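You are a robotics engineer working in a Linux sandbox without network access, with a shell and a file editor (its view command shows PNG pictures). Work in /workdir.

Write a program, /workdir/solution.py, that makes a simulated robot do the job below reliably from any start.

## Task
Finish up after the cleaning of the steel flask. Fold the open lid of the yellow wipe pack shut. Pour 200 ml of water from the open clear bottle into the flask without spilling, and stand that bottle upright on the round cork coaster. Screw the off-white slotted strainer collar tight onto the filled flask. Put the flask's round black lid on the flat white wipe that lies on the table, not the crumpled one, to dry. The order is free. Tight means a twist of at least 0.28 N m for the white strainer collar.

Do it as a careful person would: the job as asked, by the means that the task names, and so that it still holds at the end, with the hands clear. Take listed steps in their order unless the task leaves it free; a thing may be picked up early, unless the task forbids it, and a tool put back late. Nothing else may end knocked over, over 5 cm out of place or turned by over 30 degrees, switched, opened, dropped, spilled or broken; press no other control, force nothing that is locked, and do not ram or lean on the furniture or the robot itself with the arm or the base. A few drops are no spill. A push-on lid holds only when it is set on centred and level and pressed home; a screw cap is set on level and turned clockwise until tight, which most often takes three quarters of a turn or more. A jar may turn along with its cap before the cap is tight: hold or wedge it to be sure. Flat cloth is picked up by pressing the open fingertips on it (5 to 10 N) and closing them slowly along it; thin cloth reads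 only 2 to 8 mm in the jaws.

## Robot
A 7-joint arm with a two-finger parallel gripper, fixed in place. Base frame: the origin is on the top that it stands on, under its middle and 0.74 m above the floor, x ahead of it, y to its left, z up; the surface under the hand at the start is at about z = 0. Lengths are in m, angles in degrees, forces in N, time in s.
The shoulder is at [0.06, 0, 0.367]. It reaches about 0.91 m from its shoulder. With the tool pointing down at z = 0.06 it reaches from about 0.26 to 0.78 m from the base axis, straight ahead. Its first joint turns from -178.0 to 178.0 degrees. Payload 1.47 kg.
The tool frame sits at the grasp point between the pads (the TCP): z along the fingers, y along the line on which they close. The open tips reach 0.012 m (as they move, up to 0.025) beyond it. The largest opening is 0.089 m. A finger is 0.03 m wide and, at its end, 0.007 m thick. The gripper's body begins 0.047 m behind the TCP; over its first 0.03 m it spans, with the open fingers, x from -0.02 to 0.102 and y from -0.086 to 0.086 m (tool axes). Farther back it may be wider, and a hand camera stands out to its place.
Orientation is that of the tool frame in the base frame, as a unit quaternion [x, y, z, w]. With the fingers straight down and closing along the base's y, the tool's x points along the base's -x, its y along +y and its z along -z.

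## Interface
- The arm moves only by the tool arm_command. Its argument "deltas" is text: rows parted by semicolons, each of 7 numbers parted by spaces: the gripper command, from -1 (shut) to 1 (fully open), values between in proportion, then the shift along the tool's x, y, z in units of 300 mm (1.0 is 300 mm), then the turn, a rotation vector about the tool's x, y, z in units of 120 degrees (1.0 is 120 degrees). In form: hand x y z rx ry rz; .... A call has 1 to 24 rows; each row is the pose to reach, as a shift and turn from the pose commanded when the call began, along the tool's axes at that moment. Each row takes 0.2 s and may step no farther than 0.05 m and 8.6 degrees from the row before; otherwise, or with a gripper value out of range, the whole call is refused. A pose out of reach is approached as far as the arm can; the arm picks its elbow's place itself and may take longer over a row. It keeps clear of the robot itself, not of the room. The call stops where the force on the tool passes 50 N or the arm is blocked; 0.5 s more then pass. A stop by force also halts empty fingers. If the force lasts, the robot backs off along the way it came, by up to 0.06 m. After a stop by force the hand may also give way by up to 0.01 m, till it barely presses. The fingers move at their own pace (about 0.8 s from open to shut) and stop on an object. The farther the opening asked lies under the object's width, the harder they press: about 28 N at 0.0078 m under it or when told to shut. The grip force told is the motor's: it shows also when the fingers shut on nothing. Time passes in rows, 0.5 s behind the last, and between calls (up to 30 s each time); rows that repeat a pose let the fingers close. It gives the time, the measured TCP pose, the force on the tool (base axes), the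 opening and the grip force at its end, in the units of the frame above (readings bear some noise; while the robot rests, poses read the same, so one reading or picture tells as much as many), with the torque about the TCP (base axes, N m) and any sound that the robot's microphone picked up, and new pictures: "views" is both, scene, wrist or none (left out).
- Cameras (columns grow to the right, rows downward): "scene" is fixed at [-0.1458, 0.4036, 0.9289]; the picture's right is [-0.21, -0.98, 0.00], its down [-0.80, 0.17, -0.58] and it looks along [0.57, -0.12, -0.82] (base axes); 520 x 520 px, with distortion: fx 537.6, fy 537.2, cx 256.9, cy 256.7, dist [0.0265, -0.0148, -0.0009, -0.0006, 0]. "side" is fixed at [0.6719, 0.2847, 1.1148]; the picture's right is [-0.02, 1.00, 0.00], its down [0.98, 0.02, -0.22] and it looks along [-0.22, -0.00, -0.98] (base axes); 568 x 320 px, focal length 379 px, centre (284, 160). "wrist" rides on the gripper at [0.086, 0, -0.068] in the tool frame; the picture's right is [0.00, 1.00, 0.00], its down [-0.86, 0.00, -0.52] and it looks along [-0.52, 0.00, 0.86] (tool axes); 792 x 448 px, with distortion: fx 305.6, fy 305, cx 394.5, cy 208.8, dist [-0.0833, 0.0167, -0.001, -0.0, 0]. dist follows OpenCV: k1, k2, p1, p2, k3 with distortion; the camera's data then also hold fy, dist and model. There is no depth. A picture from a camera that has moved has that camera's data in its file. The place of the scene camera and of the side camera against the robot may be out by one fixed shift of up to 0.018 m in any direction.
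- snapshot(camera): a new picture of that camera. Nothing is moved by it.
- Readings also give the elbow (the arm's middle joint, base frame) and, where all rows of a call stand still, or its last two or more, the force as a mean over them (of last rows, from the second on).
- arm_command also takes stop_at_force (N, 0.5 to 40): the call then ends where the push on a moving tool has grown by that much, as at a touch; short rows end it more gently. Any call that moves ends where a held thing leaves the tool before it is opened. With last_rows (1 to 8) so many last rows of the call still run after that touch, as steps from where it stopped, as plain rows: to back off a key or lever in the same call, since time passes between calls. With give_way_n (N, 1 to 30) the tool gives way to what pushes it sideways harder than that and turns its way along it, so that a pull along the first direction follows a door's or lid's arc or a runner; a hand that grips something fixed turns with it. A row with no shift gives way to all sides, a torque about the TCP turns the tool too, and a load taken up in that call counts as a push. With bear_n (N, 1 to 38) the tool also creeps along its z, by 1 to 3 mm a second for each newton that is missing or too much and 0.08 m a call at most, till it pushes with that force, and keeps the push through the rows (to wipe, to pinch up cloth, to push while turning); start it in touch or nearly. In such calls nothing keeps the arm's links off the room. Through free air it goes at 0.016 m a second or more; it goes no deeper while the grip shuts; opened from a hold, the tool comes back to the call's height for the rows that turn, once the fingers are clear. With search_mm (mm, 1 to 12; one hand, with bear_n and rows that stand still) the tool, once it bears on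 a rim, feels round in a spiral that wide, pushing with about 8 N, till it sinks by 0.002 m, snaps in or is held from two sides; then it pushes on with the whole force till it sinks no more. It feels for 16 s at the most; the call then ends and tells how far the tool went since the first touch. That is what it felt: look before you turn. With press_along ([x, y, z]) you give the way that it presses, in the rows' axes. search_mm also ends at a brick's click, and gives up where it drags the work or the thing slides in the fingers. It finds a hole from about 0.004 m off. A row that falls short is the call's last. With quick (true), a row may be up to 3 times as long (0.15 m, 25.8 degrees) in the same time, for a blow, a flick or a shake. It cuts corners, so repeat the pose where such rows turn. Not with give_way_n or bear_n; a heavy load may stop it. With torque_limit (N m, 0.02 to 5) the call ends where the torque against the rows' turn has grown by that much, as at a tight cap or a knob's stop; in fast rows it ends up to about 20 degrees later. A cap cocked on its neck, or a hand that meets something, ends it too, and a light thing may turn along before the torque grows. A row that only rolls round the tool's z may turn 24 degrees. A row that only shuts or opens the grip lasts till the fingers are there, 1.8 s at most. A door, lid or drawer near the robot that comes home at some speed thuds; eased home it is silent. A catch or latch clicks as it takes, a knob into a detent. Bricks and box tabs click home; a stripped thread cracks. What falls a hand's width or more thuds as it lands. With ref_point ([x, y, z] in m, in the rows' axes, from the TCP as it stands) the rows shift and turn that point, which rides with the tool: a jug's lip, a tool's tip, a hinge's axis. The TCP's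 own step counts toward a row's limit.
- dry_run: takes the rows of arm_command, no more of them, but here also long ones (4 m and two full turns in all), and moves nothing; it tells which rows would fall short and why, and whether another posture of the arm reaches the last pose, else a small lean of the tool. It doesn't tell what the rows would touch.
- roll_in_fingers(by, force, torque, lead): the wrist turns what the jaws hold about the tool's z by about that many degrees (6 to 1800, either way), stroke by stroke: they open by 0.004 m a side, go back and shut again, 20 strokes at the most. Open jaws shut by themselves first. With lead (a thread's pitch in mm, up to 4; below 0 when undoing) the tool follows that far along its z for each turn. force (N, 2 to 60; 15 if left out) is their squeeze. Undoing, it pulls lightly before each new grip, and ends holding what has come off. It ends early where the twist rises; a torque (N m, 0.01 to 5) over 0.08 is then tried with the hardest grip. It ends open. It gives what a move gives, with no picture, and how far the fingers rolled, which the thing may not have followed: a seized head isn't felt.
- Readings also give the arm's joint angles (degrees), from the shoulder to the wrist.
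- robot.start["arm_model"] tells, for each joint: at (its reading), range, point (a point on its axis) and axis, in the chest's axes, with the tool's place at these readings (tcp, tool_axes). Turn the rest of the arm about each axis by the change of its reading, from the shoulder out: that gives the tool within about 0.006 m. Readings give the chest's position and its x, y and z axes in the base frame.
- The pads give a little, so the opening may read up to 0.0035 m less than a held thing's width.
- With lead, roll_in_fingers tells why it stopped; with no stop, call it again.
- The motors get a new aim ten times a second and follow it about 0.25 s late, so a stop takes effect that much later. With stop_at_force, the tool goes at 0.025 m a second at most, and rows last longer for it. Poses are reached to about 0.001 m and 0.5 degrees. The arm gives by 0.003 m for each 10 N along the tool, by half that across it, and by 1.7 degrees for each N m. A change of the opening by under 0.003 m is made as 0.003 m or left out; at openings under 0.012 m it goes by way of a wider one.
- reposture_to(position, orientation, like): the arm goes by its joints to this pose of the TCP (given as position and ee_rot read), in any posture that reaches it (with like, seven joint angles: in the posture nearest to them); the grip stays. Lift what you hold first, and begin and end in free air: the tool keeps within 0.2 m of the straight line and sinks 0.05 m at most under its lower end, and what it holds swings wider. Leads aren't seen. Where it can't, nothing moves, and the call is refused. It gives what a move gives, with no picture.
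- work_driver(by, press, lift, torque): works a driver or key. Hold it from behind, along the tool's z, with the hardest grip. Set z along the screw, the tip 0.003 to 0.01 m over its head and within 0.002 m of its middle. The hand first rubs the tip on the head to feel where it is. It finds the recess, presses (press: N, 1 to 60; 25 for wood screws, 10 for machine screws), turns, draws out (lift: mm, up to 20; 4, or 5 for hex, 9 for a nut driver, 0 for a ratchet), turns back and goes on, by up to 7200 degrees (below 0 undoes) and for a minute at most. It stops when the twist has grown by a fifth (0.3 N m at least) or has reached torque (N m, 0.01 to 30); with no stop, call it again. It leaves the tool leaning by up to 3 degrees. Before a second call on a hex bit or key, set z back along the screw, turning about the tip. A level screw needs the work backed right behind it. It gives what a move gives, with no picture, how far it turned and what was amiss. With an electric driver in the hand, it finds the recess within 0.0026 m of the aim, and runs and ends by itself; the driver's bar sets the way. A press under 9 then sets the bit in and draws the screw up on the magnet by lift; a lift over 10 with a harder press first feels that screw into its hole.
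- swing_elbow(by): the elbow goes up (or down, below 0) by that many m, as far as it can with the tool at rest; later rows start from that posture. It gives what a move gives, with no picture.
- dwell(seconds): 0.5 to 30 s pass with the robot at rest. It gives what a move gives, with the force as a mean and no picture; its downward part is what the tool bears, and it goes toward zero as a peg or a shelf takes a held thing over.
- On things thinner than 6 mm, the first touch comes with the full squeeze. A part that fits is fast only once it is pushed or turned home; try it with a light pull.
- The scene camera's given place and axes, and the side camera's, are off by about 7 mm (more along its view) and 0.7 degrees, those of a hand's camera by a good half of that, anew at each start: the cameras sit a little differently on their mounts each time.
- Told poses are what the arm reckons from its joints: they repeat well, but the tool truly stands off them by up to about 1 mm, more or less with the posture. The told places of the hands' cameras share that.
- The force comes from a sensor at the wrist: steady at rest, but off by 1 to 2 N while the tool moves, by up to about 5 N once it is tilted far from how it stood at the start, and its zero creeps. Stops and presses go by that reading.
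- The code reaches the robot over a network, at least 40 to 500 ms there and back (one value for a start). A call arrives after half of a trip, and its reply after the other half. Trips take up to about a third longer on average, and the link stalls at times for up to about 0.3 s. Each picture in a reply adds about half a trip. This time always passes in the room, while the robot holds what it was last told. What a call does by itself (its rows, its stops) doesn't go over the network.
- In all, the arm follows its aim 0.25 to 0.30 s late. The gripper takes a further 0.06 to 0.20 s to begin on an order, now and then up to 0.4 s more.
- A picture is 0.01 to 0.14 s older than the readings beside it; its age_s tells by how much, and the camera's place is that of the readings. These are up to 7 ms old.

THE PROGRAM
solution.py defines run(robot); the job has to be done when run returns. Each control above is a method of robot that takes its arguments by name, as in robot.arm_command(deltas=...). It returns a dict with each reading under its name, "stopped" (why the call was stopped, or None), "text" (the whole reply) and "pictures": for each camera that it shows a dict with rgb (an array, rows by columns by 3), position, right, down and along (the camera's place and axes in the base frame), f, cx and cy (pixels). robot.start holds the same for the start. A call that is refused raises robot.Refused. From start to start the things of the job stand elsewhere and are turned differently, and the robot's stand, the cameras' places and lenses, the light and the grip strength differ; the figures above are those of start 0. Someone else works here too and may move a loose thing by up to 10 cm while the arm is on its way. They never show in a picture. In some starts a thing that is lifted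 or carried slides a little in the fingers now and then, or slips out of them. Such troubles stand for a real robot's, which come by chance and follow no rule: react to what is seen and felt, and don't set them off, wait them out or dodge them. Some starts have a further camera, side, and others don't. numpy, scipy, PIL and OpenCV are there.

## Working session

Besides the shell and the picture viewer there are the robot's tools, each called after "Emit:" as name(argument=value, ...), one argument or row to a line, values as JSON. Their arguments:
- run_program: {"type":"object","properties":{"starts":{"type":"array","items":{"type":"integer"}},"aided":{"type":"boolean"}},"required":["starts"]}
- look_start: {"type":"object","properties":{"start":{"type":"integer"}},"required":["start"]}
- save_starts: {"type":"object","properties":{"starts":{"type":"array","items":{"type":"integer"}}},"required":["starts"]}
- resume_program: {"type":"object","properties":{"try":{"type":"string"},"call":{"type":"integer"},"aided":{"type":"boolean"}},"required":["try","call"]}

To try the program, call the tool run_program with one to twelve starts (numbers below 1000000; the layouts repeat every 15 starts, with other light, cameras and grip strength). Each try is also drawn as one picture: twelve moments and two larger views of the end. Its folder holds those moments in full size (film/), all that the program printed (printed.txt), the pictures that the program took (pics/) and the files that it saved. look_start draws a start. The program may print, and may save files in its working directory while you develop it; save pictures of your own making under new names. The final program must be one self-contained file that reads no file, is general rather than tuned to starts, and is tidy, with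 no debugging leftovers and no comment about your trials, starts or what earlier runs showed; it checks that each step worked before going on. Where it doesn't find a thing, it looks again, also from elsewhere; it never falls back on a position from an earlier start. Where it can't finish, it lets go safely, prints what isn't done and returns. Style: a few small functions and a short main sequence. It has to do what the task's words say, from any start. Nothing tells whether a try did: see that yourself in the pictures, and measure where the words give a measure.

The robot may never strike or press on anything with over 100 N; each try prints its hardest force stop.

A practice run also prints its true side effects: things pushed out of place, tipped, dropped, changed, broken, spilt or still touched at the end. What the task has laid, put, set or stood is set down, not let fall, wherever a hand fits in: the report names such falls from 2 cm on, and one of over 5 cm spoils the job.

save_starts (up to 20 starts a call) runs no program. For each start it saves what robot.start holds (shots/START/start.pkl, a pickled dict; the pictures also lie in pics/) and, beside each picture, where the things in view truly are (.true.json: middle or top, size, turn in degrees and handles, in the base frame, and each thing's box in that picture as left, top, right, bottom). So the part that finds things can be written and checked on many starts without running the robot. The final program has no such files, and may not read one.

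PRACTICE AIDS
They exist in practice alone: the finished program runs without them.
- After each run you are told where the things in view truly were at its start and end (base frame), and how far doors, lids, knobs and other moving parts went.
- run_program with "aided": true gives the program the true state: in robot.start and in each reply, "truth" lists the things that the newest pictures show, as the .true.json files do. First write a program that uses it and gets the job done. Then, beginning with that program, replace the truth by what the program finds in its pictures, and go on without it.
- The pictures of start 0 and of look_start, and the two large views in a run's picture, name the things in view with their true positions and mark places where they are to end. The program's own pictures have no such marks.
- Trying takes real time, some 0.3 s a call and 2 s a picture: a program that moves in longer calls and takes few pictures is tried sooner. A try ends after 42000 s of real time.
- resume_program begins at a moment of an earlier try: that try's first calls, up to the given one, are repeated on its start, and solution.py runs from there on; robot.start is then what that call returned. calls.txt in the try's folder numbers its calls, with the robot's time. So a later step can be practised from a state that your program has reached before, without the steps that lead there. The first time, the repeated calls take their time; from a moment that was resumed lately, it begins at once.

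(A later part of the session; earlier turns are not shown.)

```bash
cd /workdir && cat p7_job.py
```

```text
from p6_moves import *
# ---------------------------------------------------------------- looking


def look_round(arm, world, turn=0.0):
    """Views of the things from all sides, with the whole round turned about the robot by turn."""
    reach = np.hypot(*world.middle[:2])
    middle, views = spin(Z, turn)[:3, :3] @ world.middle * np.clip(reach, 0.52, 0.62) / reach, []
    for lookout in LOOKOUTS:
        with suppress(Trouble):
            arm.go(arm.begin(world, looking(arm, world, middle, *lookout))["look"])
            views.append(arm.view())
    if len(views) < 3:
        raise Trouble("the arm can't get to where it sees the table")
    return views


def take_bearings(arm, world):
    """Learn how the hand's camera sits and how high the table is."""
    world.middle = first_guess(View(arm.robot.start["pictures"]["scene"]), world.top)
    views = look_round(arm, world)
    arm.mount = camera_mount(views)
    for view in views:
        view.pose = view.told @ arm.mount
    world.top = table_height(views, world.middle, world.top)


def survey(arm, world):
    """Find everything anew, from other places too if something is missing."""
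    world.seen = set()
    for turn in (0.0, 22.0, -22.0):
        seek_all(world, look_round(arm, world, turn))
        if world.seen >= {"pack", "bottle", "coaster", "lid", "wipe", world.flask()} and world.seen & {"collar", "closed flask"}:
            world.middle = np.mean([world.at[name][:3, 3] for name in world.seen], 0)
            break


def confirm(view, world, name):
    """The small shift from where a thing was thought to be to where a close view shows it."""
    if name == "pack":
        pose, score = find_pack([view], world[name], 0.008, [0.0])
    else:
        pose, score = find_round([view], name, world[name], 0.008, 0.0008)
    if score < STILL_THERE:
        raise Trouble(f"the {name} is not where it was")
    return shift(*(pose - world[name])[:3, 3])


def slide_in_hand(view, name, pose):
    """The shift of a held thing from where it should be, by the place and size of its rings."""
    view = copy(view)
    view.clear = np.ones_like(view.clear)
    seen, score = max((find_round([view], name, pose @ shift(z=rise), 0.012, 0.0005, circles=CIRCLES_IN_HAND)
                       for rise in np.arange(-0.016, 0.0061, 0.001)), key=lambda each: each[1])
    if score < STILL_THERE:
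        raise Trouble(f"the {name} has slid too far in the fingers")
    return shift(*(seen - pose)[:3, 3])


# ---------------------------------------------------------------- taking and setting down

def reach_for(arm, world, plans, name):
    """Begin the best plan, and come down to its goal as corrected by a close look; gives the plan and the correction."""
    plan = arm.begin(world, plans)
    arm.go(plan["over"], plan["before"])
    fix = confirm(arm.view(), world, name)
    arm.go(fix @ plan["goal"], stop_at_force=8)
    return plan, fix


def take(arm, grasp, height):
    """Shut the fingers on a thing and lift it off."""
    arm.grip(0.0)
    if abs(arm.width - grasp.width) > 0.007:
        raise Trouble(f"the fingers missed the {grasp.thing}")
    arm.held_width = arm.width
    arm.go(shift(z=height) @ arm.pose, pace=0.4)


def touch_down(arm, pose):
    """Lower the hand toward pose and a little beyond till it feels something; tells whether it did."""
    return not arm.move(shift(z=-0.015) @ pose, pace=0.12, stop_at_force=3)


def set_down(arm, pose):
    if not touch_down(arm, pose):
        raise Trouble("felt nothing to set the thing on")
    arm.grip(FULL_OPEN)


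def let_go(arm, world):
    """After trouble: take what is still held back the way it came, set it down, and draw the hand clear."""
    with suppress(Trouble):
        if arm.trail and 0 < arm.held_width < arm.width + 0.006:
            for pose in arm.trail[:0:-1]:
                arm.move(pose)
            touch_down(arm, arm.trail[0])
    arm.grip(FULL_OPEN)
    if arm.pose[2, 3] < world.top + 0.3:
        arm.move(arm.pose @ shift(z=-0.05), stop_at_force=15)
        with suppress(Trouble):
            plan = leaving(Plans(arm.model, world, np.tile(arm.q, (TRIES, 1))), back=0.0).best()
            arm.go(plan["clear"], plan["up"])


def carry(arm, world, grasp, spots, onto=None, put=set_down):
    """Carry a thing to the first of the spots that the arm reaches well; onto is the round thing that is there."""
    plans = cheapest(lambda option: carrying(arm, world, grasp, *option, onto), product(spots, grasp.pitches))
    plan, _ = reach_for(arm, world, plans, grasp.thing)
    take(arm, grasp, 0.03)
    arm.go(plan["lifted"], plan["via"], plan["peek"])
    fix = np.eye(4)
    if onto:
        view = arm.view()
        slide = slide_in_hand(view, "collar", arm.pose @ plan["hold"]) if grasp is COLLAR else np.eye(4)
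        view.hide(apply(slide @ arm.pose @ plan["hold"], skin(grasp.thing)))
        fix = confirm(view, world, onto) @ np.linalg.inv(slide)
    arm.go(fix @ plan["above"], fix @ shift(z=0.025) @ plan["down"])
    put(arm, fix @ plan["down"])
    world.note(grasp.thing, shift(*plan["spot"]))
    arm.go(arm.pose @ shift(z=-0.06), plan["clear"], plan["up"])


class Press:
    """Lowers the tool onto something and presses, in steps that keep the push from dragging or tipping it."""

    def __init__(self, arm, depth, height=np.inf):
        self.arm, self.height = arm, height
        self.zero_force, self.zero_torque = arm.rest(1.0), arm.torque
        if not touch_down(arm, shift(z=-depth) @ arm.pose):
            raise Trouble("felt nothing to press on")

    def load(self):
        return self.arm.force[2] - self.zero_force[2]

    def step(self, load, turn=0.0, **options):
        """One step toward a load, with a turn about the tool's axis; gives the twist."""
        arm = self.arm
        force, torque = arm.force - self.zero_force, arm.torque - self.zero_torque
        sideways = np.array([force[0] + torque[1] / self.height, force[1] - torque[0] / self.height, 0])
        rise = np.clip((self.load() - load) * 0.0007, -0.008, 0.008)
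        move = 0.0002 * sideways + rise * (Z + 0.25 * spin(Z, bearing(arm.pose[:3, 3]))[:3, 0])
        rows = max(2, int(np.ceil(abs(turn) / 8)))
        shares = np.minimum(1, np.arange(1, rows + 3) / rows)
        arm.send([shift(*move * share) @ arm.pose @ spin(Z, turn * share) for share in shares], **options)
        return arm.torque[2] - self.zero_torque[2]

    def settle(self, load):
        for _ in range(10):
            if abs(self.load() - load) > 2.0:
                self.step(load)

    def lift(self):
        self.settle(0.0)
        self.arm.move(shift(z=0.012) @ self.arm.pose, pace=0.5)


# ---------------------------------------------------------------- the steps of the job

def fold_flap(arm, world):
    """Push the flap over with the shut fingertips, and press harder and harder till its catch clicks."""
    plan, fix = reach_for(arm, world, folding(arm, world), "pack")
    path = [fix @ tip @ plan["hand"] for tip in fingertip_path(world["pack"], world.flap)]
    arm.grip(0.0)
    arm.sounds = ""
    arm.go(*path, pace=0.5)
    press = Press(arm, 0.012)
    for load in range(8, 45, 4):
        if "click" not in arm.sounds and arm.pose[2, 3] > path[-1][2, 3] - 0.023:
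            press.step(load)
    if "click" in arm.sounds:
        world.flap = 0
    press.lift()
    arm.go(arm.pose @ shift(z=-0.03))
    arm.grip(FULL_OPEN)
    arm.go(plan["clear"], plan["up"])


def weigh(arm):
    """Grams of the bottle between the open fingers. Each move shifts the sensor's zero, so many readings are averaged."""
    def reading():
        arm.send([shift(z=0.002) @ arm.pose, arm.pose])
        return arm.rest(0.5)[2]

    def readings(count):
        return np.mean([reading() for _ in range(count)])

    standing, empty, weights = arm.pose, [readings(3)], []
    for _ in range(3):
        take(arm, BY_BODY, 0.012)
        weights.append(readings(6))
        set_down(arm, standing)
        arm.go(standing)
        empty.append(readings(3))
    weights = (np.convolve(empty, [0.5, 0.5], "valid") - weights) * 102
    return np.mean(weights[np.abs(weights - np.median(weights)) < 25])


def tip_bottle(arm, world, plan, weight, left):
    """Pour into the flask in one even stream till the bottle is down to the weight left, and put it back."""
    def pose(tilt):
        return fix @ pouring_pose(world["flask"], plan["way"], plan["twist"], tilt) @ np.linalg.inv(plan["hold"] @ slide)

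    standing, fix, slide = arm.pose, np.eye(4), np.eye(4)
    first, last = np.interp([weight + 40, left], *np.transpose(WEIGHT_LEFT_AT_TILT))
    take(arm, BY_BODY, 0.03)
    arm.go(plan["lifted"], pose(0), pose(45))
    view, held = arm.view(), arm.pose @ plan["hold"]
    slide = np.linalg.inv(held) @ slide_in_hand(view, "bottle", held) @ held
    fix = confirm(view.hide(apply(held @ slide, skin("bottle"))), world, "flask")
    arm.go(pose(55), pose(min(first, 70)), pose(first))
    arm.follow([pose(tilt) for tilt in np.linspace(first, last, int((last - first) / 0.4) + 2)[1:]])
    arm.rest(6.0)
    arm.go(*[pose(tilt) for tilt in (80, 70, 55, 45, 0) if tilt < last], plan["lifted"], shift(z=0.03) @ standing)
    set_down(arm, standing)
    arm.go(standing)


def pour(arm, world):
    """Weigh the bottle, pour, and weigh again; top up if the flask got too little."""
    plans = cheapest(lambda pitch: pouring(arm, world, pitch), BY_BODY.pitches)
    plan, _ = reach_for(arm, world, plans, "bottle")
    weight, excess = weigh(arm), 0.0
    world.full_weight = world.full_weight or weight
    for _ in range(3):
        if world.full_weight - weight < DOSE - 12:
            left = world.full_weight - DOSE - excess
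            tip_bottle(arm, world, plan, weight - excess, left)
            weight = weigh(arm)
            excess = weight - left
    world.poured = world.full_weight - weight
    arm.go(arm.pose @ shift(z=-0.06), plan["clear"], plan["up"])


def bottle_to_coaster(arm, world):
    carry(arm, world, BY_NECK, [world["coaster"][:3, 3] + COASTER_HEIGHT * Z], "coaster")


def lid_to_wipe(arm, world):
    carry(arm, world, LID, drawn_in(world["wipe"][None], np.array([0.008]))[:, :3, 3])


def fetched_flask(arm, world):
    """Bring the flask nearer if the hand can't work on it from above; tells whether that was needed."""
    place = world[world.flask()][:3, 3]
    if reached_from_above(arm.model, place[None], 0.01)[0]:
        return False
    world.flask_home = place if world.flask_home is None else world.flask_home
    carry(arm, world, FLASK._replace(thing=world.flask()), nearer_spots(arm.model, world))
    return True


def return_flask(arm, world):
    carry(arm, world, FLASK._replace(thing=world.flask()), [world.flask_home])


def feel_onto_neck(arm, pose):
    """Let go of the collar only where it has sunk over the flask's neck, and not on the rim."""
    across = np.cross(pose[:3, 1], Z)
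    for aside in (0.0, 0.0025, -0.0025, 0.005, -0.005):
        arm.go(shift(*aside * across + 0.018 * Z) @ pose)
        if touch_down(arm, shift(*aside * across) @ pose) and arm.pose[2, 3] < pose[2, 3] + 0.005:
            return arm.grip(FULL_OPEN)
    raise Trouble("the collar does not go onto the neck")


def seat_collar(arm, world):
    if world.poured < DOSE / 2:
        raise Trouble("the flask is not filled")
    if not fetched_flask(arm, world):
        carry(arm, world, COLLAR, [world["flask"][:3, 3] + COLLAR_SEAT * Z], "flask", feel_onto_neck)
        world.note("closed flask", world["flask"])


def roll_wrist(arm, angle):
    """Roll the tool till the last joint stands at about this angle."""
    by = angle - np.degrees(arm.q[6])
    arm.send([arm.pose @ spin(Z, turn) for turn in np.linspace(0, by, int(abs(by) / 20) + 2)[1:]])


def run_down(arm):
    """One stroke of the wrist with the palm lightly on the collar; tells whether the collar came to a stop."""
    roll_wrist(arm, -150)
    press, snug = Press(arm, 0.015, PALM_ON_COLLAR), False
    press.settle(18.0)
    while not snug and np.degrees(arm.q[6]) < 130:
        snug = press.step(18.0, 24.0, torque_limit=0.1) > 0.13 or arm.reply["stopped"]
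    press.lift()
    return snug


def tighten(arm):
    """Turn on in small steps under a hard press, which keeps the flask from turning; gives the twist that held."""
    roll_wrist(arm, 0)
    press, twists = Press(arm, 0.015, PALM_ON_COLLAR), []
    press.settle(42.0)
    while len(twists) < 20 and min(twists[-2:], default=0) < TIGHT + 0.06:
        twists.append(press.step(42.0, 2.0))
    press.lift()
    return np.median(twists[-3:])


def screw_collar(arm, world):
    if not fetched_flask(arm, world):
        plan, _ = reach_for(arm, world, screwing(arm, world), "closed flask")
        any(run_down(arm) for _ in range(4))
        world.twist = tighten(arm)
        arm.go(plan["before"], plan["over"], plan["high"])


# ---------------------------------------------------------------- the job

def apart(world, name, point):
    return np.linalg.norm(world[name][:2, 3] - point[:2])


# What is to be done, how that is done, and how it is seen to be done.
STEPS = (
    ("fold the wipe pack's lid shut", fold_flap, lambda world: world.flap == 0),
    ("pour 200 ml into the flask", pour, lambda world: world.poured >= DOSE - 12),
    ("stand the bottle on the coaster", bottle_to_coaster, lambda world: apart(world, "bottle", world["coaster"][:3, 3]) < 0.013),
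    ("put the black lid on the flat wipe", lid_to_wipe, lambda world: apart(world, "lid", world["wipe"][:3, 3]) < 0.025),
    ("set the collar on the flask", seat_collar, lambda world: "closed flask" in world.seen),
    ("screw the collar tight", screw_collar, lambda world: world.twist >= TIGHT),
    ("put the flask back", return_flask,
     lambda world: world.flask_home is None or apart(world, world.flask(), world.flask_home) < 0.04),
)


def steps_left(world):
    def is_done(check):
        with suppress(Trouble):
            return check(world)

    return [(what, do) for what, do, check in STEPS if not is_done(check)]


def run(robot):
    arm, tried = Arm(robot), []
    world = World(arm.pose[2, 3] - 0.42)
    try:
        take_bearings(arm, world)
        survey(arm, world)
        while todo := [step for step in steps_left(world) if tried.count(step) < 5]:
            what, do = todo[0]
            tried.append(todo[0])
            try:
                do(arm, world)
            except Trouble as trouble:
                print(f"Trouble ({what}): {trouble}")
                let_go(arm, world)
            survey(arm, world)
    except Trouble as trouble:
        print(f"Stopped: {trouble}")
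    for what, _ in steps_left(world):
        print(f"Not done: {what}")
```

```bash
cd /workdir && cat p1_motion.py p2_plan.py p3_arm.py
```

```text
from collections import namedtuple
from contextlib import suppress
from copy import copy
from itertools import combinations, product

import cv2
import numpy as np
from scipy import ndimage
from scipy.optimize import least_squares
from scipy.signal import fftconvolve
from scipy.spatial.transform import Rotation

X, Y, Z = np.eye(3)
FULL_OPEN = 0.0888
RNG = np.random.default_rng(1)


class Trouble(Exception):
    """A step did not go as planned."""


# ---------------------------------------------------------------- poses (4 x 4, in batches)

def shift(x=0.0, y=0.0, z=0.0):
    x, y, z = np.broadcast_arrays(x, y, z)
    pose = np.tile(np.eye(4), x.shape + (1, 1))
    pose[..., :3, 3] = np.stack([x, y, z], -1)
    return pose


def spin(axis, degrees):
    vector = np.asarray(axis) * np.radians(degrees)[..., None]
    pose = np.tile(np.eye(4), vector.shape[:-1] + (1, 1))
    pose[..., :3, :3] = Rotation.from_rotvec(vector.reshape(-1, 3)).as_matrix().reshape(vector.shape + (3,))
    return pose


def aim(heading, pitch, roll=0.0):
    """The fingers point along heading, pitch degrees below level; roll 0 has the camera on top."""
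    return spin(Z, heading) @ spin(Y, 90.0 + pitch) @ spin(Z, 180.0 + roll)


def gap(a, b):
    """Shift and rotation vector (degrees) from pose a to pose b, in the base's axes."""
    turn = b[..., :3, :3] @ np.swapaxes(a[..., :3, :3], -1, -2)
    return b[..., :3, 3] - a[..., :3, 3], Rotation.from_matrix(turn).as_rotvec(degrees=True)


def between(a, b, share):
    move, turn = gap(a, b)
    pose = spin(turn, share) @ a
    pose[..., :3, 3] = a[..., :3, 3] + move * share
    return pose


def steps_between(a, b, length, angle):
    move, turn = gap(a, b)
    longest = max(np.linalg.norm(move, axis=-1).max() / length, np.linalg.norm(turn, axis=-1).max() / angle)
    return max(1, int(np.ceil(longest)))


def apply(pose, points):
    return points @ np.swapaxes(pose[..., :3, :3], -1, -2) + pose[..., None, :3, 3]


def bearing(point):
    """The direction from the arm's first joint to a point."""
    return np.degrees(np.arctan2(point[..., 1], point[..., 0] - 0.06))


# ---------------------------------------------------------------- the arm's model

def hand_balls(width):
    """Balls (x, y, z, radius; tool frame) that cover the hand; the first twelve are the fingers."""
    tip = finger_tip(width)
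    fingers = [(x, width / 2 + 0.0035, tip - back, 0.0065) for x in (-0.009, 0.009) for back in (0.0065, 0.02)]
    fingers += [(0, width / 2 + 0.008, tip - 0.04, 0.016), (0, width / 2 + 0.022, -0.06, 0.021)]
    sides = [(0, 0.032, -0.07, 0.027), (0, 0.024, -0.11, 0.04), (0, 0.05, -0.147, 0.017)]
    middle = [(0, 0, -0.07, 0.026), (0.086, 0, -0.072, 0.024), (0.055, 0, -0.095, 0.015),
              (-0.034, 0, -0.085, 0.034), (0, 0, -0.15, 0.046), (0, 0, -0.19, 0.047), (0, 0, -0.24, 0.052)]
    mirror = np.array([1, -1, 1, 1])
    return np.vstack([fingers, fingers * mirror, sides, sides * mirror, middle])


def finger_tip(width):
    """How far the fingertips reach beyond the TCP at this opening."""
    return 0.025 - 0.013 * (width / FULL_OPEN) ** 2


class Model:
    """Kinematics of the arm, for many postures at once."""

    def __init__(self, start):
        model, chest = start["arm_model"], np.array(start["chest position"])
        self.at = np.radians(model["at"])
        self.limits = np.radians(np.clip(model["range"], [[-168]] * 3 + [[8], [-168], [-85], [-168]],
                                         [[168], [112], [168], [168], [168], [140], [168]]))
        self.points = np.array(model["point"]) + chest
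        self.axes = np.array(model["axis"]) / np.linalg.norm(model["axis"], axis=1, keepdims=True)
        self.tool = shift(*(np.array(model["tcp"]) + chest))
        self.tool[:3, :3] = Rotation.from_matrix(np.transpose(model["tool_axes"])).as_matrix()

    def forward(self, q):
        """The tool's pose, and a point on each joint's axis and that axis."""
        pose, points, axes = np.tile(np.eye(4), (len(q), 1, 1)), [], []
        for point, axis, angle in zip(self.points, self.axes, np.degrees(q - self.at).T):
            points.append(pose[:, :3, :3] @ point + pose[:, :3, 3])
            axes.append(pose[:, :3, :3] @ axis)
            pose = pose @ (shift(*point) @ spin(axis, angle) @ shift(*-point))
        return pose @ self.tool, np.stack(points, 1), np.stack(axes, 1)

    def track(self, q, goal, rounds=2, pull=0.0):
        """Least joint motion toward goal, as the arm does it; pull draws the elbow upright."""
        for _ in range(rounds):
            pose, points, axes = self.forward(q)
            move, turn = gap(pose, goal)
            jac = np.concatenate([np.cross(axes, pose[:, None, :3, 3] - points), 0.3 * axes], 2)
            wish = -pull * q * np.eye(7)[2]
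            error = np.hstack([move, 0.3 * np.radians(turn)]) - np.einsum("nji,nj->ni", jac, wish)
            effort = np.linalg.solve(np.swapaxes(jac, 1, 2) @ jac + 1e-4 * np.eye(6), error[..., None])
            step = (jac @ effort)[..., 0] + wish
            step /= np.maximum(1.0, np.abs(step).max(1, keepdims=True) / 0.4)
            q = np.clip(q + step, *self.limits.T)
        return q

    def postures(self, goal):
        """For each goal, one posture that may reach it, with the elbow about upright."""
        q = np.tile(np.radians([0.0, 10, 0, 100, 0, 50, 0]), (len(goal), 1))
        q[:, 0] = np.radians(bearing(goal[:, :3, 3]))
        q[:, 4] = RNG.choice([0, 0, -1.3, 1.3, -2.5, 2.5], len(goal))
        q[:, 6] = RNG.choice([0, 0, -1.5, 1.5, -2.5, 2.5], len(goal))
        return self.track(self.track(q, goal, 22, pull=0.3), goal, 5)

    def balls(self, q, width):
        """The tool's pose, and centres and radii of balls that cover the hand and the arm."""
        pose, points, axes = self.forward(q)
        hand = hand_balls(width)
        wrist, elbow, shoulder = points[:, 5], points[:, 3], points[:, 1]
        links = [(wrist + side * axes[:, 5], 0.052) for side in (-0.025, 0.025)]
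        links += [(wrist - back * axes[:, 4], 0.055) for back in (0.06, 0.12, 0.18, 0.24, 0.3)]
        links += [(wrist - back * axes[:, 4] - 0.05 * axes[:, 5], 0.042) for back in (0.0, 0.06, 0.12)]
        links += [(wrist - 0.28 * axes[:, 4] - 0.07 * axes[:, 3], 0.05)]
        links += [(elbow + side * axes[:, 3], 0.065) for side in (0.0, -0.06)]
        links += [(shoulder + 0.17 * axes[:, 2], 0.07)]
        centres = np.concatenate([apply(pose, hand[:, :3]), np.stack([c for c, _ in links], 1)], 1)
        return pose, centres, np.append(hand[:, 3], [radius for _, radius in links])
from p1_motion import *
# ---------------------------------------------------------------- what stands where

# Round things as stacks of (radius, top) cylinders.
SHAPES = {
    "flask": [(0.033, 0.198), (0.027, 0.213)],
    "closed flask": [(0.033, 0.24)],
    "bottle": [(0.035, 0.14), (0.029, 0.153), (0.02, 0.179)],
    "capped bottle": [(0.031, 0.145), (0.02, 0.167)],
    "collar": [(0.032, 0.037)],
    "lid": [(0.037, 0.025)],
    "cup": [(0.038, 0.052)],
}
PACK_HEIGHT, HINGE_BACK, HINGE_HEIGHT, FLAP_LENGTH = 0.051, 0.028, 0.049, 0.061
# The robot's own mast, base plate and column as (x, y, radius, top).
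STAND = [(-0.095, 0.165, 0.05, 2.0)] + [(x, y, 0.085, 0.1) for x in (-0.07, 0.07) for y in (-0.065, 0.04, 0.15)]
COLUMN = (0.06, 0.0, 0.085, 0.45)
CELL, MAP_ORIGIN, MAP_SIZE = 0.004, np.array([-0.5, -1.0]), (450, 500)


class World:
    """The table top, the poses of the things on it (a thing's frame is under its middle), and the job's state."""

    def __init__(self, top):
        self.top, self.at, self.seen = top, {}, set()
        self.middle = self.flask_home = self.flap = self.full_weight = None
        self.poured = self.twist = 0.0
        self.from_base = np.linalg.norm(self.cells()[..., :2], axis=-1)
        self.clutter_height, self.to_clutter = 0.25, np.maximum(0, 0.3 - self.from_base)
        self.to_edge, self.to_rim, self.wipe = np.ones(MAP_SIZE), np.ones(MAP_SIZE), np.zeros(MAP_SIZE, bool)

    def __getitem__(self, name):
        if name not in self.seen:
            raise Trouble(f"the {name} was not found")
        return self.at[name]

    def cells(self, height=0.0):
        x, y = np.mgrid[:MAP_SIZE[0], :MAP_SIZE[1]] * CELL + MAP_ORIGIN[:, None, None] + CELL / 2
        return np.stack([x, y, 0 * x + self.top + height], -1)

    def around(self, name, radius):
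        return np.linalg.norm((self.cells() - self.at[name][:3, 3])[..., :2], axis=-1) < radius

    def note(self, name, pose):
        """Take note of a thing; the flask is there either closed or apart from its collar."""
        self.at[name] = pose
        self.seen.add(name)
        for other in {"closed flask": ["flask", "collar"], "flask": ["closed flask"]}.get(name, []):
            self.at.pop(other, None)
            self.seen.discard(other)

    def may_show(self, name):
        return name in self.at if name == "closed flask" else not (name in ("flask", "collar") and "closed flask" in self.seen)

    def flask(self):
        return "closed flask" if "closed flask" in self.at else "flask"

    def posts(self, skip):
        posts = [(*self.at[name][:2, 3], radius, self.at[name][2, 3] + top)
                 for name, shape in SHAPES.items() if name in self.at and name not in skip for radius, top in shape]
        if "pack" in self.at and "pack" not in skip:
            parts = [(x, y, 0.04, PACK_HEIGHT) for x in (-0.028, 0.028) for y in (-0.078, -0.026, 0.026, 0.078)]
            parts += [(-0.044, y, 0.02, 0.11) for y in (-0.03, 0.0, 0.03) if self.flap]
            posts += [(*(self.at["pack"] @ (x, y, 0, 1))[:2], radius, self.top + top) for x, y, radius, top in parts]
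        return np.array(posts + STAND + [COLUMN])

    def lookup(self, grid, points):
        cell = np.clip(((points[..., :2] - MAP_ORIGIN) / CELL).astype(int), 0, np.array(MAP_SIZE) - 1)
        return grid[cell[..., 0], cell[..., 1]]

    def distances(self, points, skip):
        """From each point to each standing thing; the last is the robot's column."""
        posts = self.posts(skip)
        side = np.hypot(points[..., :1] - posts[:, 0], points[..., 1:2] - posts[:, 1]) - posts[:, 2]
        return np.hypot(np.maximum(side, 0), np.maximum(points[..., 2:] - posts[:, 3], 0))

    def over_clutter(self, points):
        return np.hypot(self.lookup(self.to_clutter, points), np.maximum(points[..., 2] - self.top - self.clutter_height, 0))

    def room(self, centres, radii, skip):
        """The least free space round the arm's balls."""
        each = self.distances(centres, skip)
        each[:, -3:, -1] = 1.0
        height = centres[..., 2] - self.top
        height[:, :12] += 0.012
        free = np.minimum.reduce([each.min(-1), self.over_clutter(centres), height, self.lookup(self.to_edge, centres)]) - radii
        return free.min(1)

    def room_for_load(self, points, skip):
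        return np.minimum(self.distances(points, skip).min(-1), self.over_clutter(points) + 0.01).min(1)


def skin(name):
    """Points on the surface of a round thing, in its own frame."""
    rings, foot = [], 0.0
    for radius, top in SHAPES[name]:
        rings += [(radius, z) for z in np.linspace(foot, top, int((top - foot) / 0.04) + 2)]
        foot = top
    return np.array([(r * np.cos(a), r * np.sin(a), z) for r, z in rings for a in np.arange(10) * np.pi / 5])


def clear_swing(model, world, start, goal):
    """The postures, a detour if need be and the goal, through which the arm swings clear of everything."""
    detour = np.linspace(0, 0.8, 120)[:, None] * RNG.normal(size=(120, 7))
    via = np.clip((start + goal) / 2 + detour, *model.limits.T)
    path = np.concatenate([np.linspace(start, via, 12), np.linspace(via, goal, 12)])
    free = world.room(*model.balls(path.reshape(-1, 7), FULL_OPEN)[1:], ()).reshape(24, -1)
    clear = free.min(0) > min(0.04, free[[0, -1], 0].min() - 0.005)
    if not clear.any():
        raise Trouble("found no clear swing")
    return [goal] if clear[0] else [via[clear.argmax()], goal]


class Plans:
    """A batch of candidate motions, followed as the arm would follow them and weeded out as they grow."""

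    def __init__(self, model, world, q, **notes):
        self.model, self.world = model, world
        self.notes = dict(q=q, first_q=q, pose=model.forward(q)[0], cost=np.zeros(len(q)), **notes)

    def __len__(self):
        return len(self["q"])

    def __getitem__(self, key):
        return self.notes[key]

    def __setitem__(self, key, value):
        self.notes[key] = value

    def keep(self, chosen):
        self.notes = {key: value[chosen] for key, value in self.notes.items()}
        if not len(self):
            raise Trouble("found no clear way")
        return self

    def branch(self, total):
        """Go on with many copies of the cheaper plans."""
        return self.keep(np.resize(np.argsort(self["cost"])[:total // 4], total))

    def draw(self, low, high):
        return RNG.uniform(low, high, len(self))

    def go(self, label, goal, width, skip=(), load=None, onto=None):
        """Add a straight move. All may come near the things in skip; the load, held as self["hold"], near onto too."""
        self["from"], self[label] = self["pose"], np.broadcast_to(goal, self["pose"].shape)
        self["tightest"] = np.ones(len(self))
        steps = steps_between(self["from"], self[label], 0.03, 7.0)
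        for step in range(1, steps + 1):
            wanted = between(self["from"], self[label], step / steps)
            q = self.model.track(self["q"], wanted)
            pose, centres, radii = self.model.balls(q, width)
            free = self.world.room(centres, radii, (*skip, load))
            if load:
                free = np.minimum(free, self.world.room_for_load(apply(pose @ self["hold"], skin(load)), (*skip, load, onto)))
            move, turn = gap(pose, wanted)
            stride = np.linalg.norm(q - self["q"], axis=1)
            self["cost"] = self["cost"] + 0.1 * stride + 0.5 * stride ** 2
            self["q"], self["tightest"] = q, np.minimum(self["tightest"], free)
            self.keep((free > 0.005) & (np.linalg.norm(move, axis=1) < 0.001) & (np.linalg.norm(turn, axis=1) < 0.5))
        near_limit = np.minimum(self["q"] - self.model.limits[:, 0], self.model.limits[:, 1] - self["q"]).min(1)
        self["cost"] = self["cost"] + 2.0 * np.maximum(0, 1 - self["tightest"] / 0.035) ** 2 + np.maximum(0, 0.25 - near_limit)
        self["pose"] = self[label]
        return self

    def best(self, rank=0):
        return {key: value[np.argsort(self["cost"])[rank]] for key, value in self.notes.items()}


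def cheapest(planner, options):
    """The best of the planner's batches for the options, which are tried in turn till one is cheap."""
    found = []
    for option in options:
        with suppress(Trouble):
            found.append(planner(option))
            if found[-1]["cost"].min() < 2.5 + 0.5 * len(found):
                break
    if not found:
        raise Trouble("found no clear way")
    return min(found, key=lambda plans: plans["cost"].min())
from p2_plan import *
# ---------------------------------------------------------------- driving the robot

class Arm:
    """Moves the tool to poses in the base frame and keeps the newest readings."""

    def __init__(self, robot):
        self.robot, self.model, self.mount = robot, Model(robot.start), np.eye(4)
        self.opening, self.sounds = FULL_OPEN, ""
        self.held_width, self.trail = 0.0, []
        self.read(robot.start)

    def read(self, reply):
        self.reply, self.width = reply, reply["width"]
        self.pose = shift(*reply["position"])
        self.pose[:3, :3] = Rotation.from_quat(reply["ee_rot"]).as_matrix()
        self.q = np.radians(reply["joint angles"])
        self.force = np.array(reply.get("mean force", reply["contact_force"]))
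        self.torque = np.array(reply["wrist_torque"])
        self.sounds += str(reply.get("heard"))

    def call(self, control, **arguments):
        try:
            self.read(getattr(self.robot, control)(**arguments))
        except self.robot.Refused as refusal:
            raise Trouble(f"{control} was refused") from refusal

    def send(self, poses, **options):
        """Run one row for each pose; tells whether nothing stopped them."""
        hand, rows = 2 * self.opening / FULL_OPEN - 1, []
        for pose in poses:
            move, turn = gap(np.eye(4), np.linalg.inv(self.pose) @ pose)
            rows.append(" ".join(f"{value:.6f}" for value in (hand, *move / 0.3, *turn / 120)))
        self.call("arm_command", deltas="; ".join(rows), **options)
        return not self.reply["stopped"]

    def follow(self, poses, **options):
        """Go through any number of closely spaced poses; tells whether the tool got to the end."""
        for part in np.array_split(poses, -(-len(poses) // 24)):
            if not self.send(part, **options) or np.linalg.norm(gap(self.pose, part[-1])[0]) > 0.008:
                return False
        return True

    def move(self, goal, pace=1.0, **options):
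        """Go straight to goal, easing in and out; tells whether the tool got there."""
        start, rows = self.pose, steps_between(self.pose, goal, 0.028 * pace, 4.8 * pace) + 1
        legs = -(-rows // 23)
        ease = (1 - np.cos(np.linspace(0, np.pi, -(-rows // legs) + 1)[1:])) / 2
        return all(self.follow([between(start, goal, (leg + share) / legs) for share in ease], **options) for leg in range(legs))

    def go(self, *goals, pace=1.0, **options):
        """Go through goals; it is trouble if the arm is held up or loses what it holds."""
        for goal in goals:
            self.trail.append(self.pose)
            arrived = self.move(goal, pace, **options)
            if self.width < self.held_width - 0.006:
                raise Trouble("the thing slipped out of the fingers")
            if not arrived:
                raise Trouble(self.reply["stopped"] or "the arm fell short of its goal")

    def grip(self, opening):
        self.opening, self.held_width, self.trail = opening, 0.0, []
        self.send([self.pose] * 3)

    def rest(self, seconds):
        """The mean force on the resting tool."""
        self.call("dwell", seconds=seconds)
        return self.force

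    def swing(self, goal):
        """Go to a posture on a straight line in the joints, in short legs."""
        for q in np.linspace(self.q, goal, int(np.abs(goal - self.q).max() / 1.2) + 2)[1:]:
            pose = self.model.forward(q[None])[0][0]
            self.call("reposture_to", position=pose[:3, 3].tolist(), like=np.degrees(q).tolist(),
                      orientation=Rotation.from_matrix(pose[:3, :3]).as_quat().tolist())

    def begin(self, world, plans):
        """Take up the first posture of the cheapest plan to which there is a clear swing, and give that plan."""
        for rank in np.resize(np.unique(np.geomspace(1, len(plans), 15).astype(int)) - 1, 15):
            plan = plans.best(rank)
            with suppress(Trouble):
                for q in clear_swing(self.model, world, self.q, plan["first_q"]):
                    self.swing(q)
                return plan
        raise Trouble("found no way into a working posture")

    def view(self):
        self.rest(0.5)
        return View(self.robot.snapshot(camera="wrist")["pictures"]["wrist"], self.mount).hide_hand(self.width)
```

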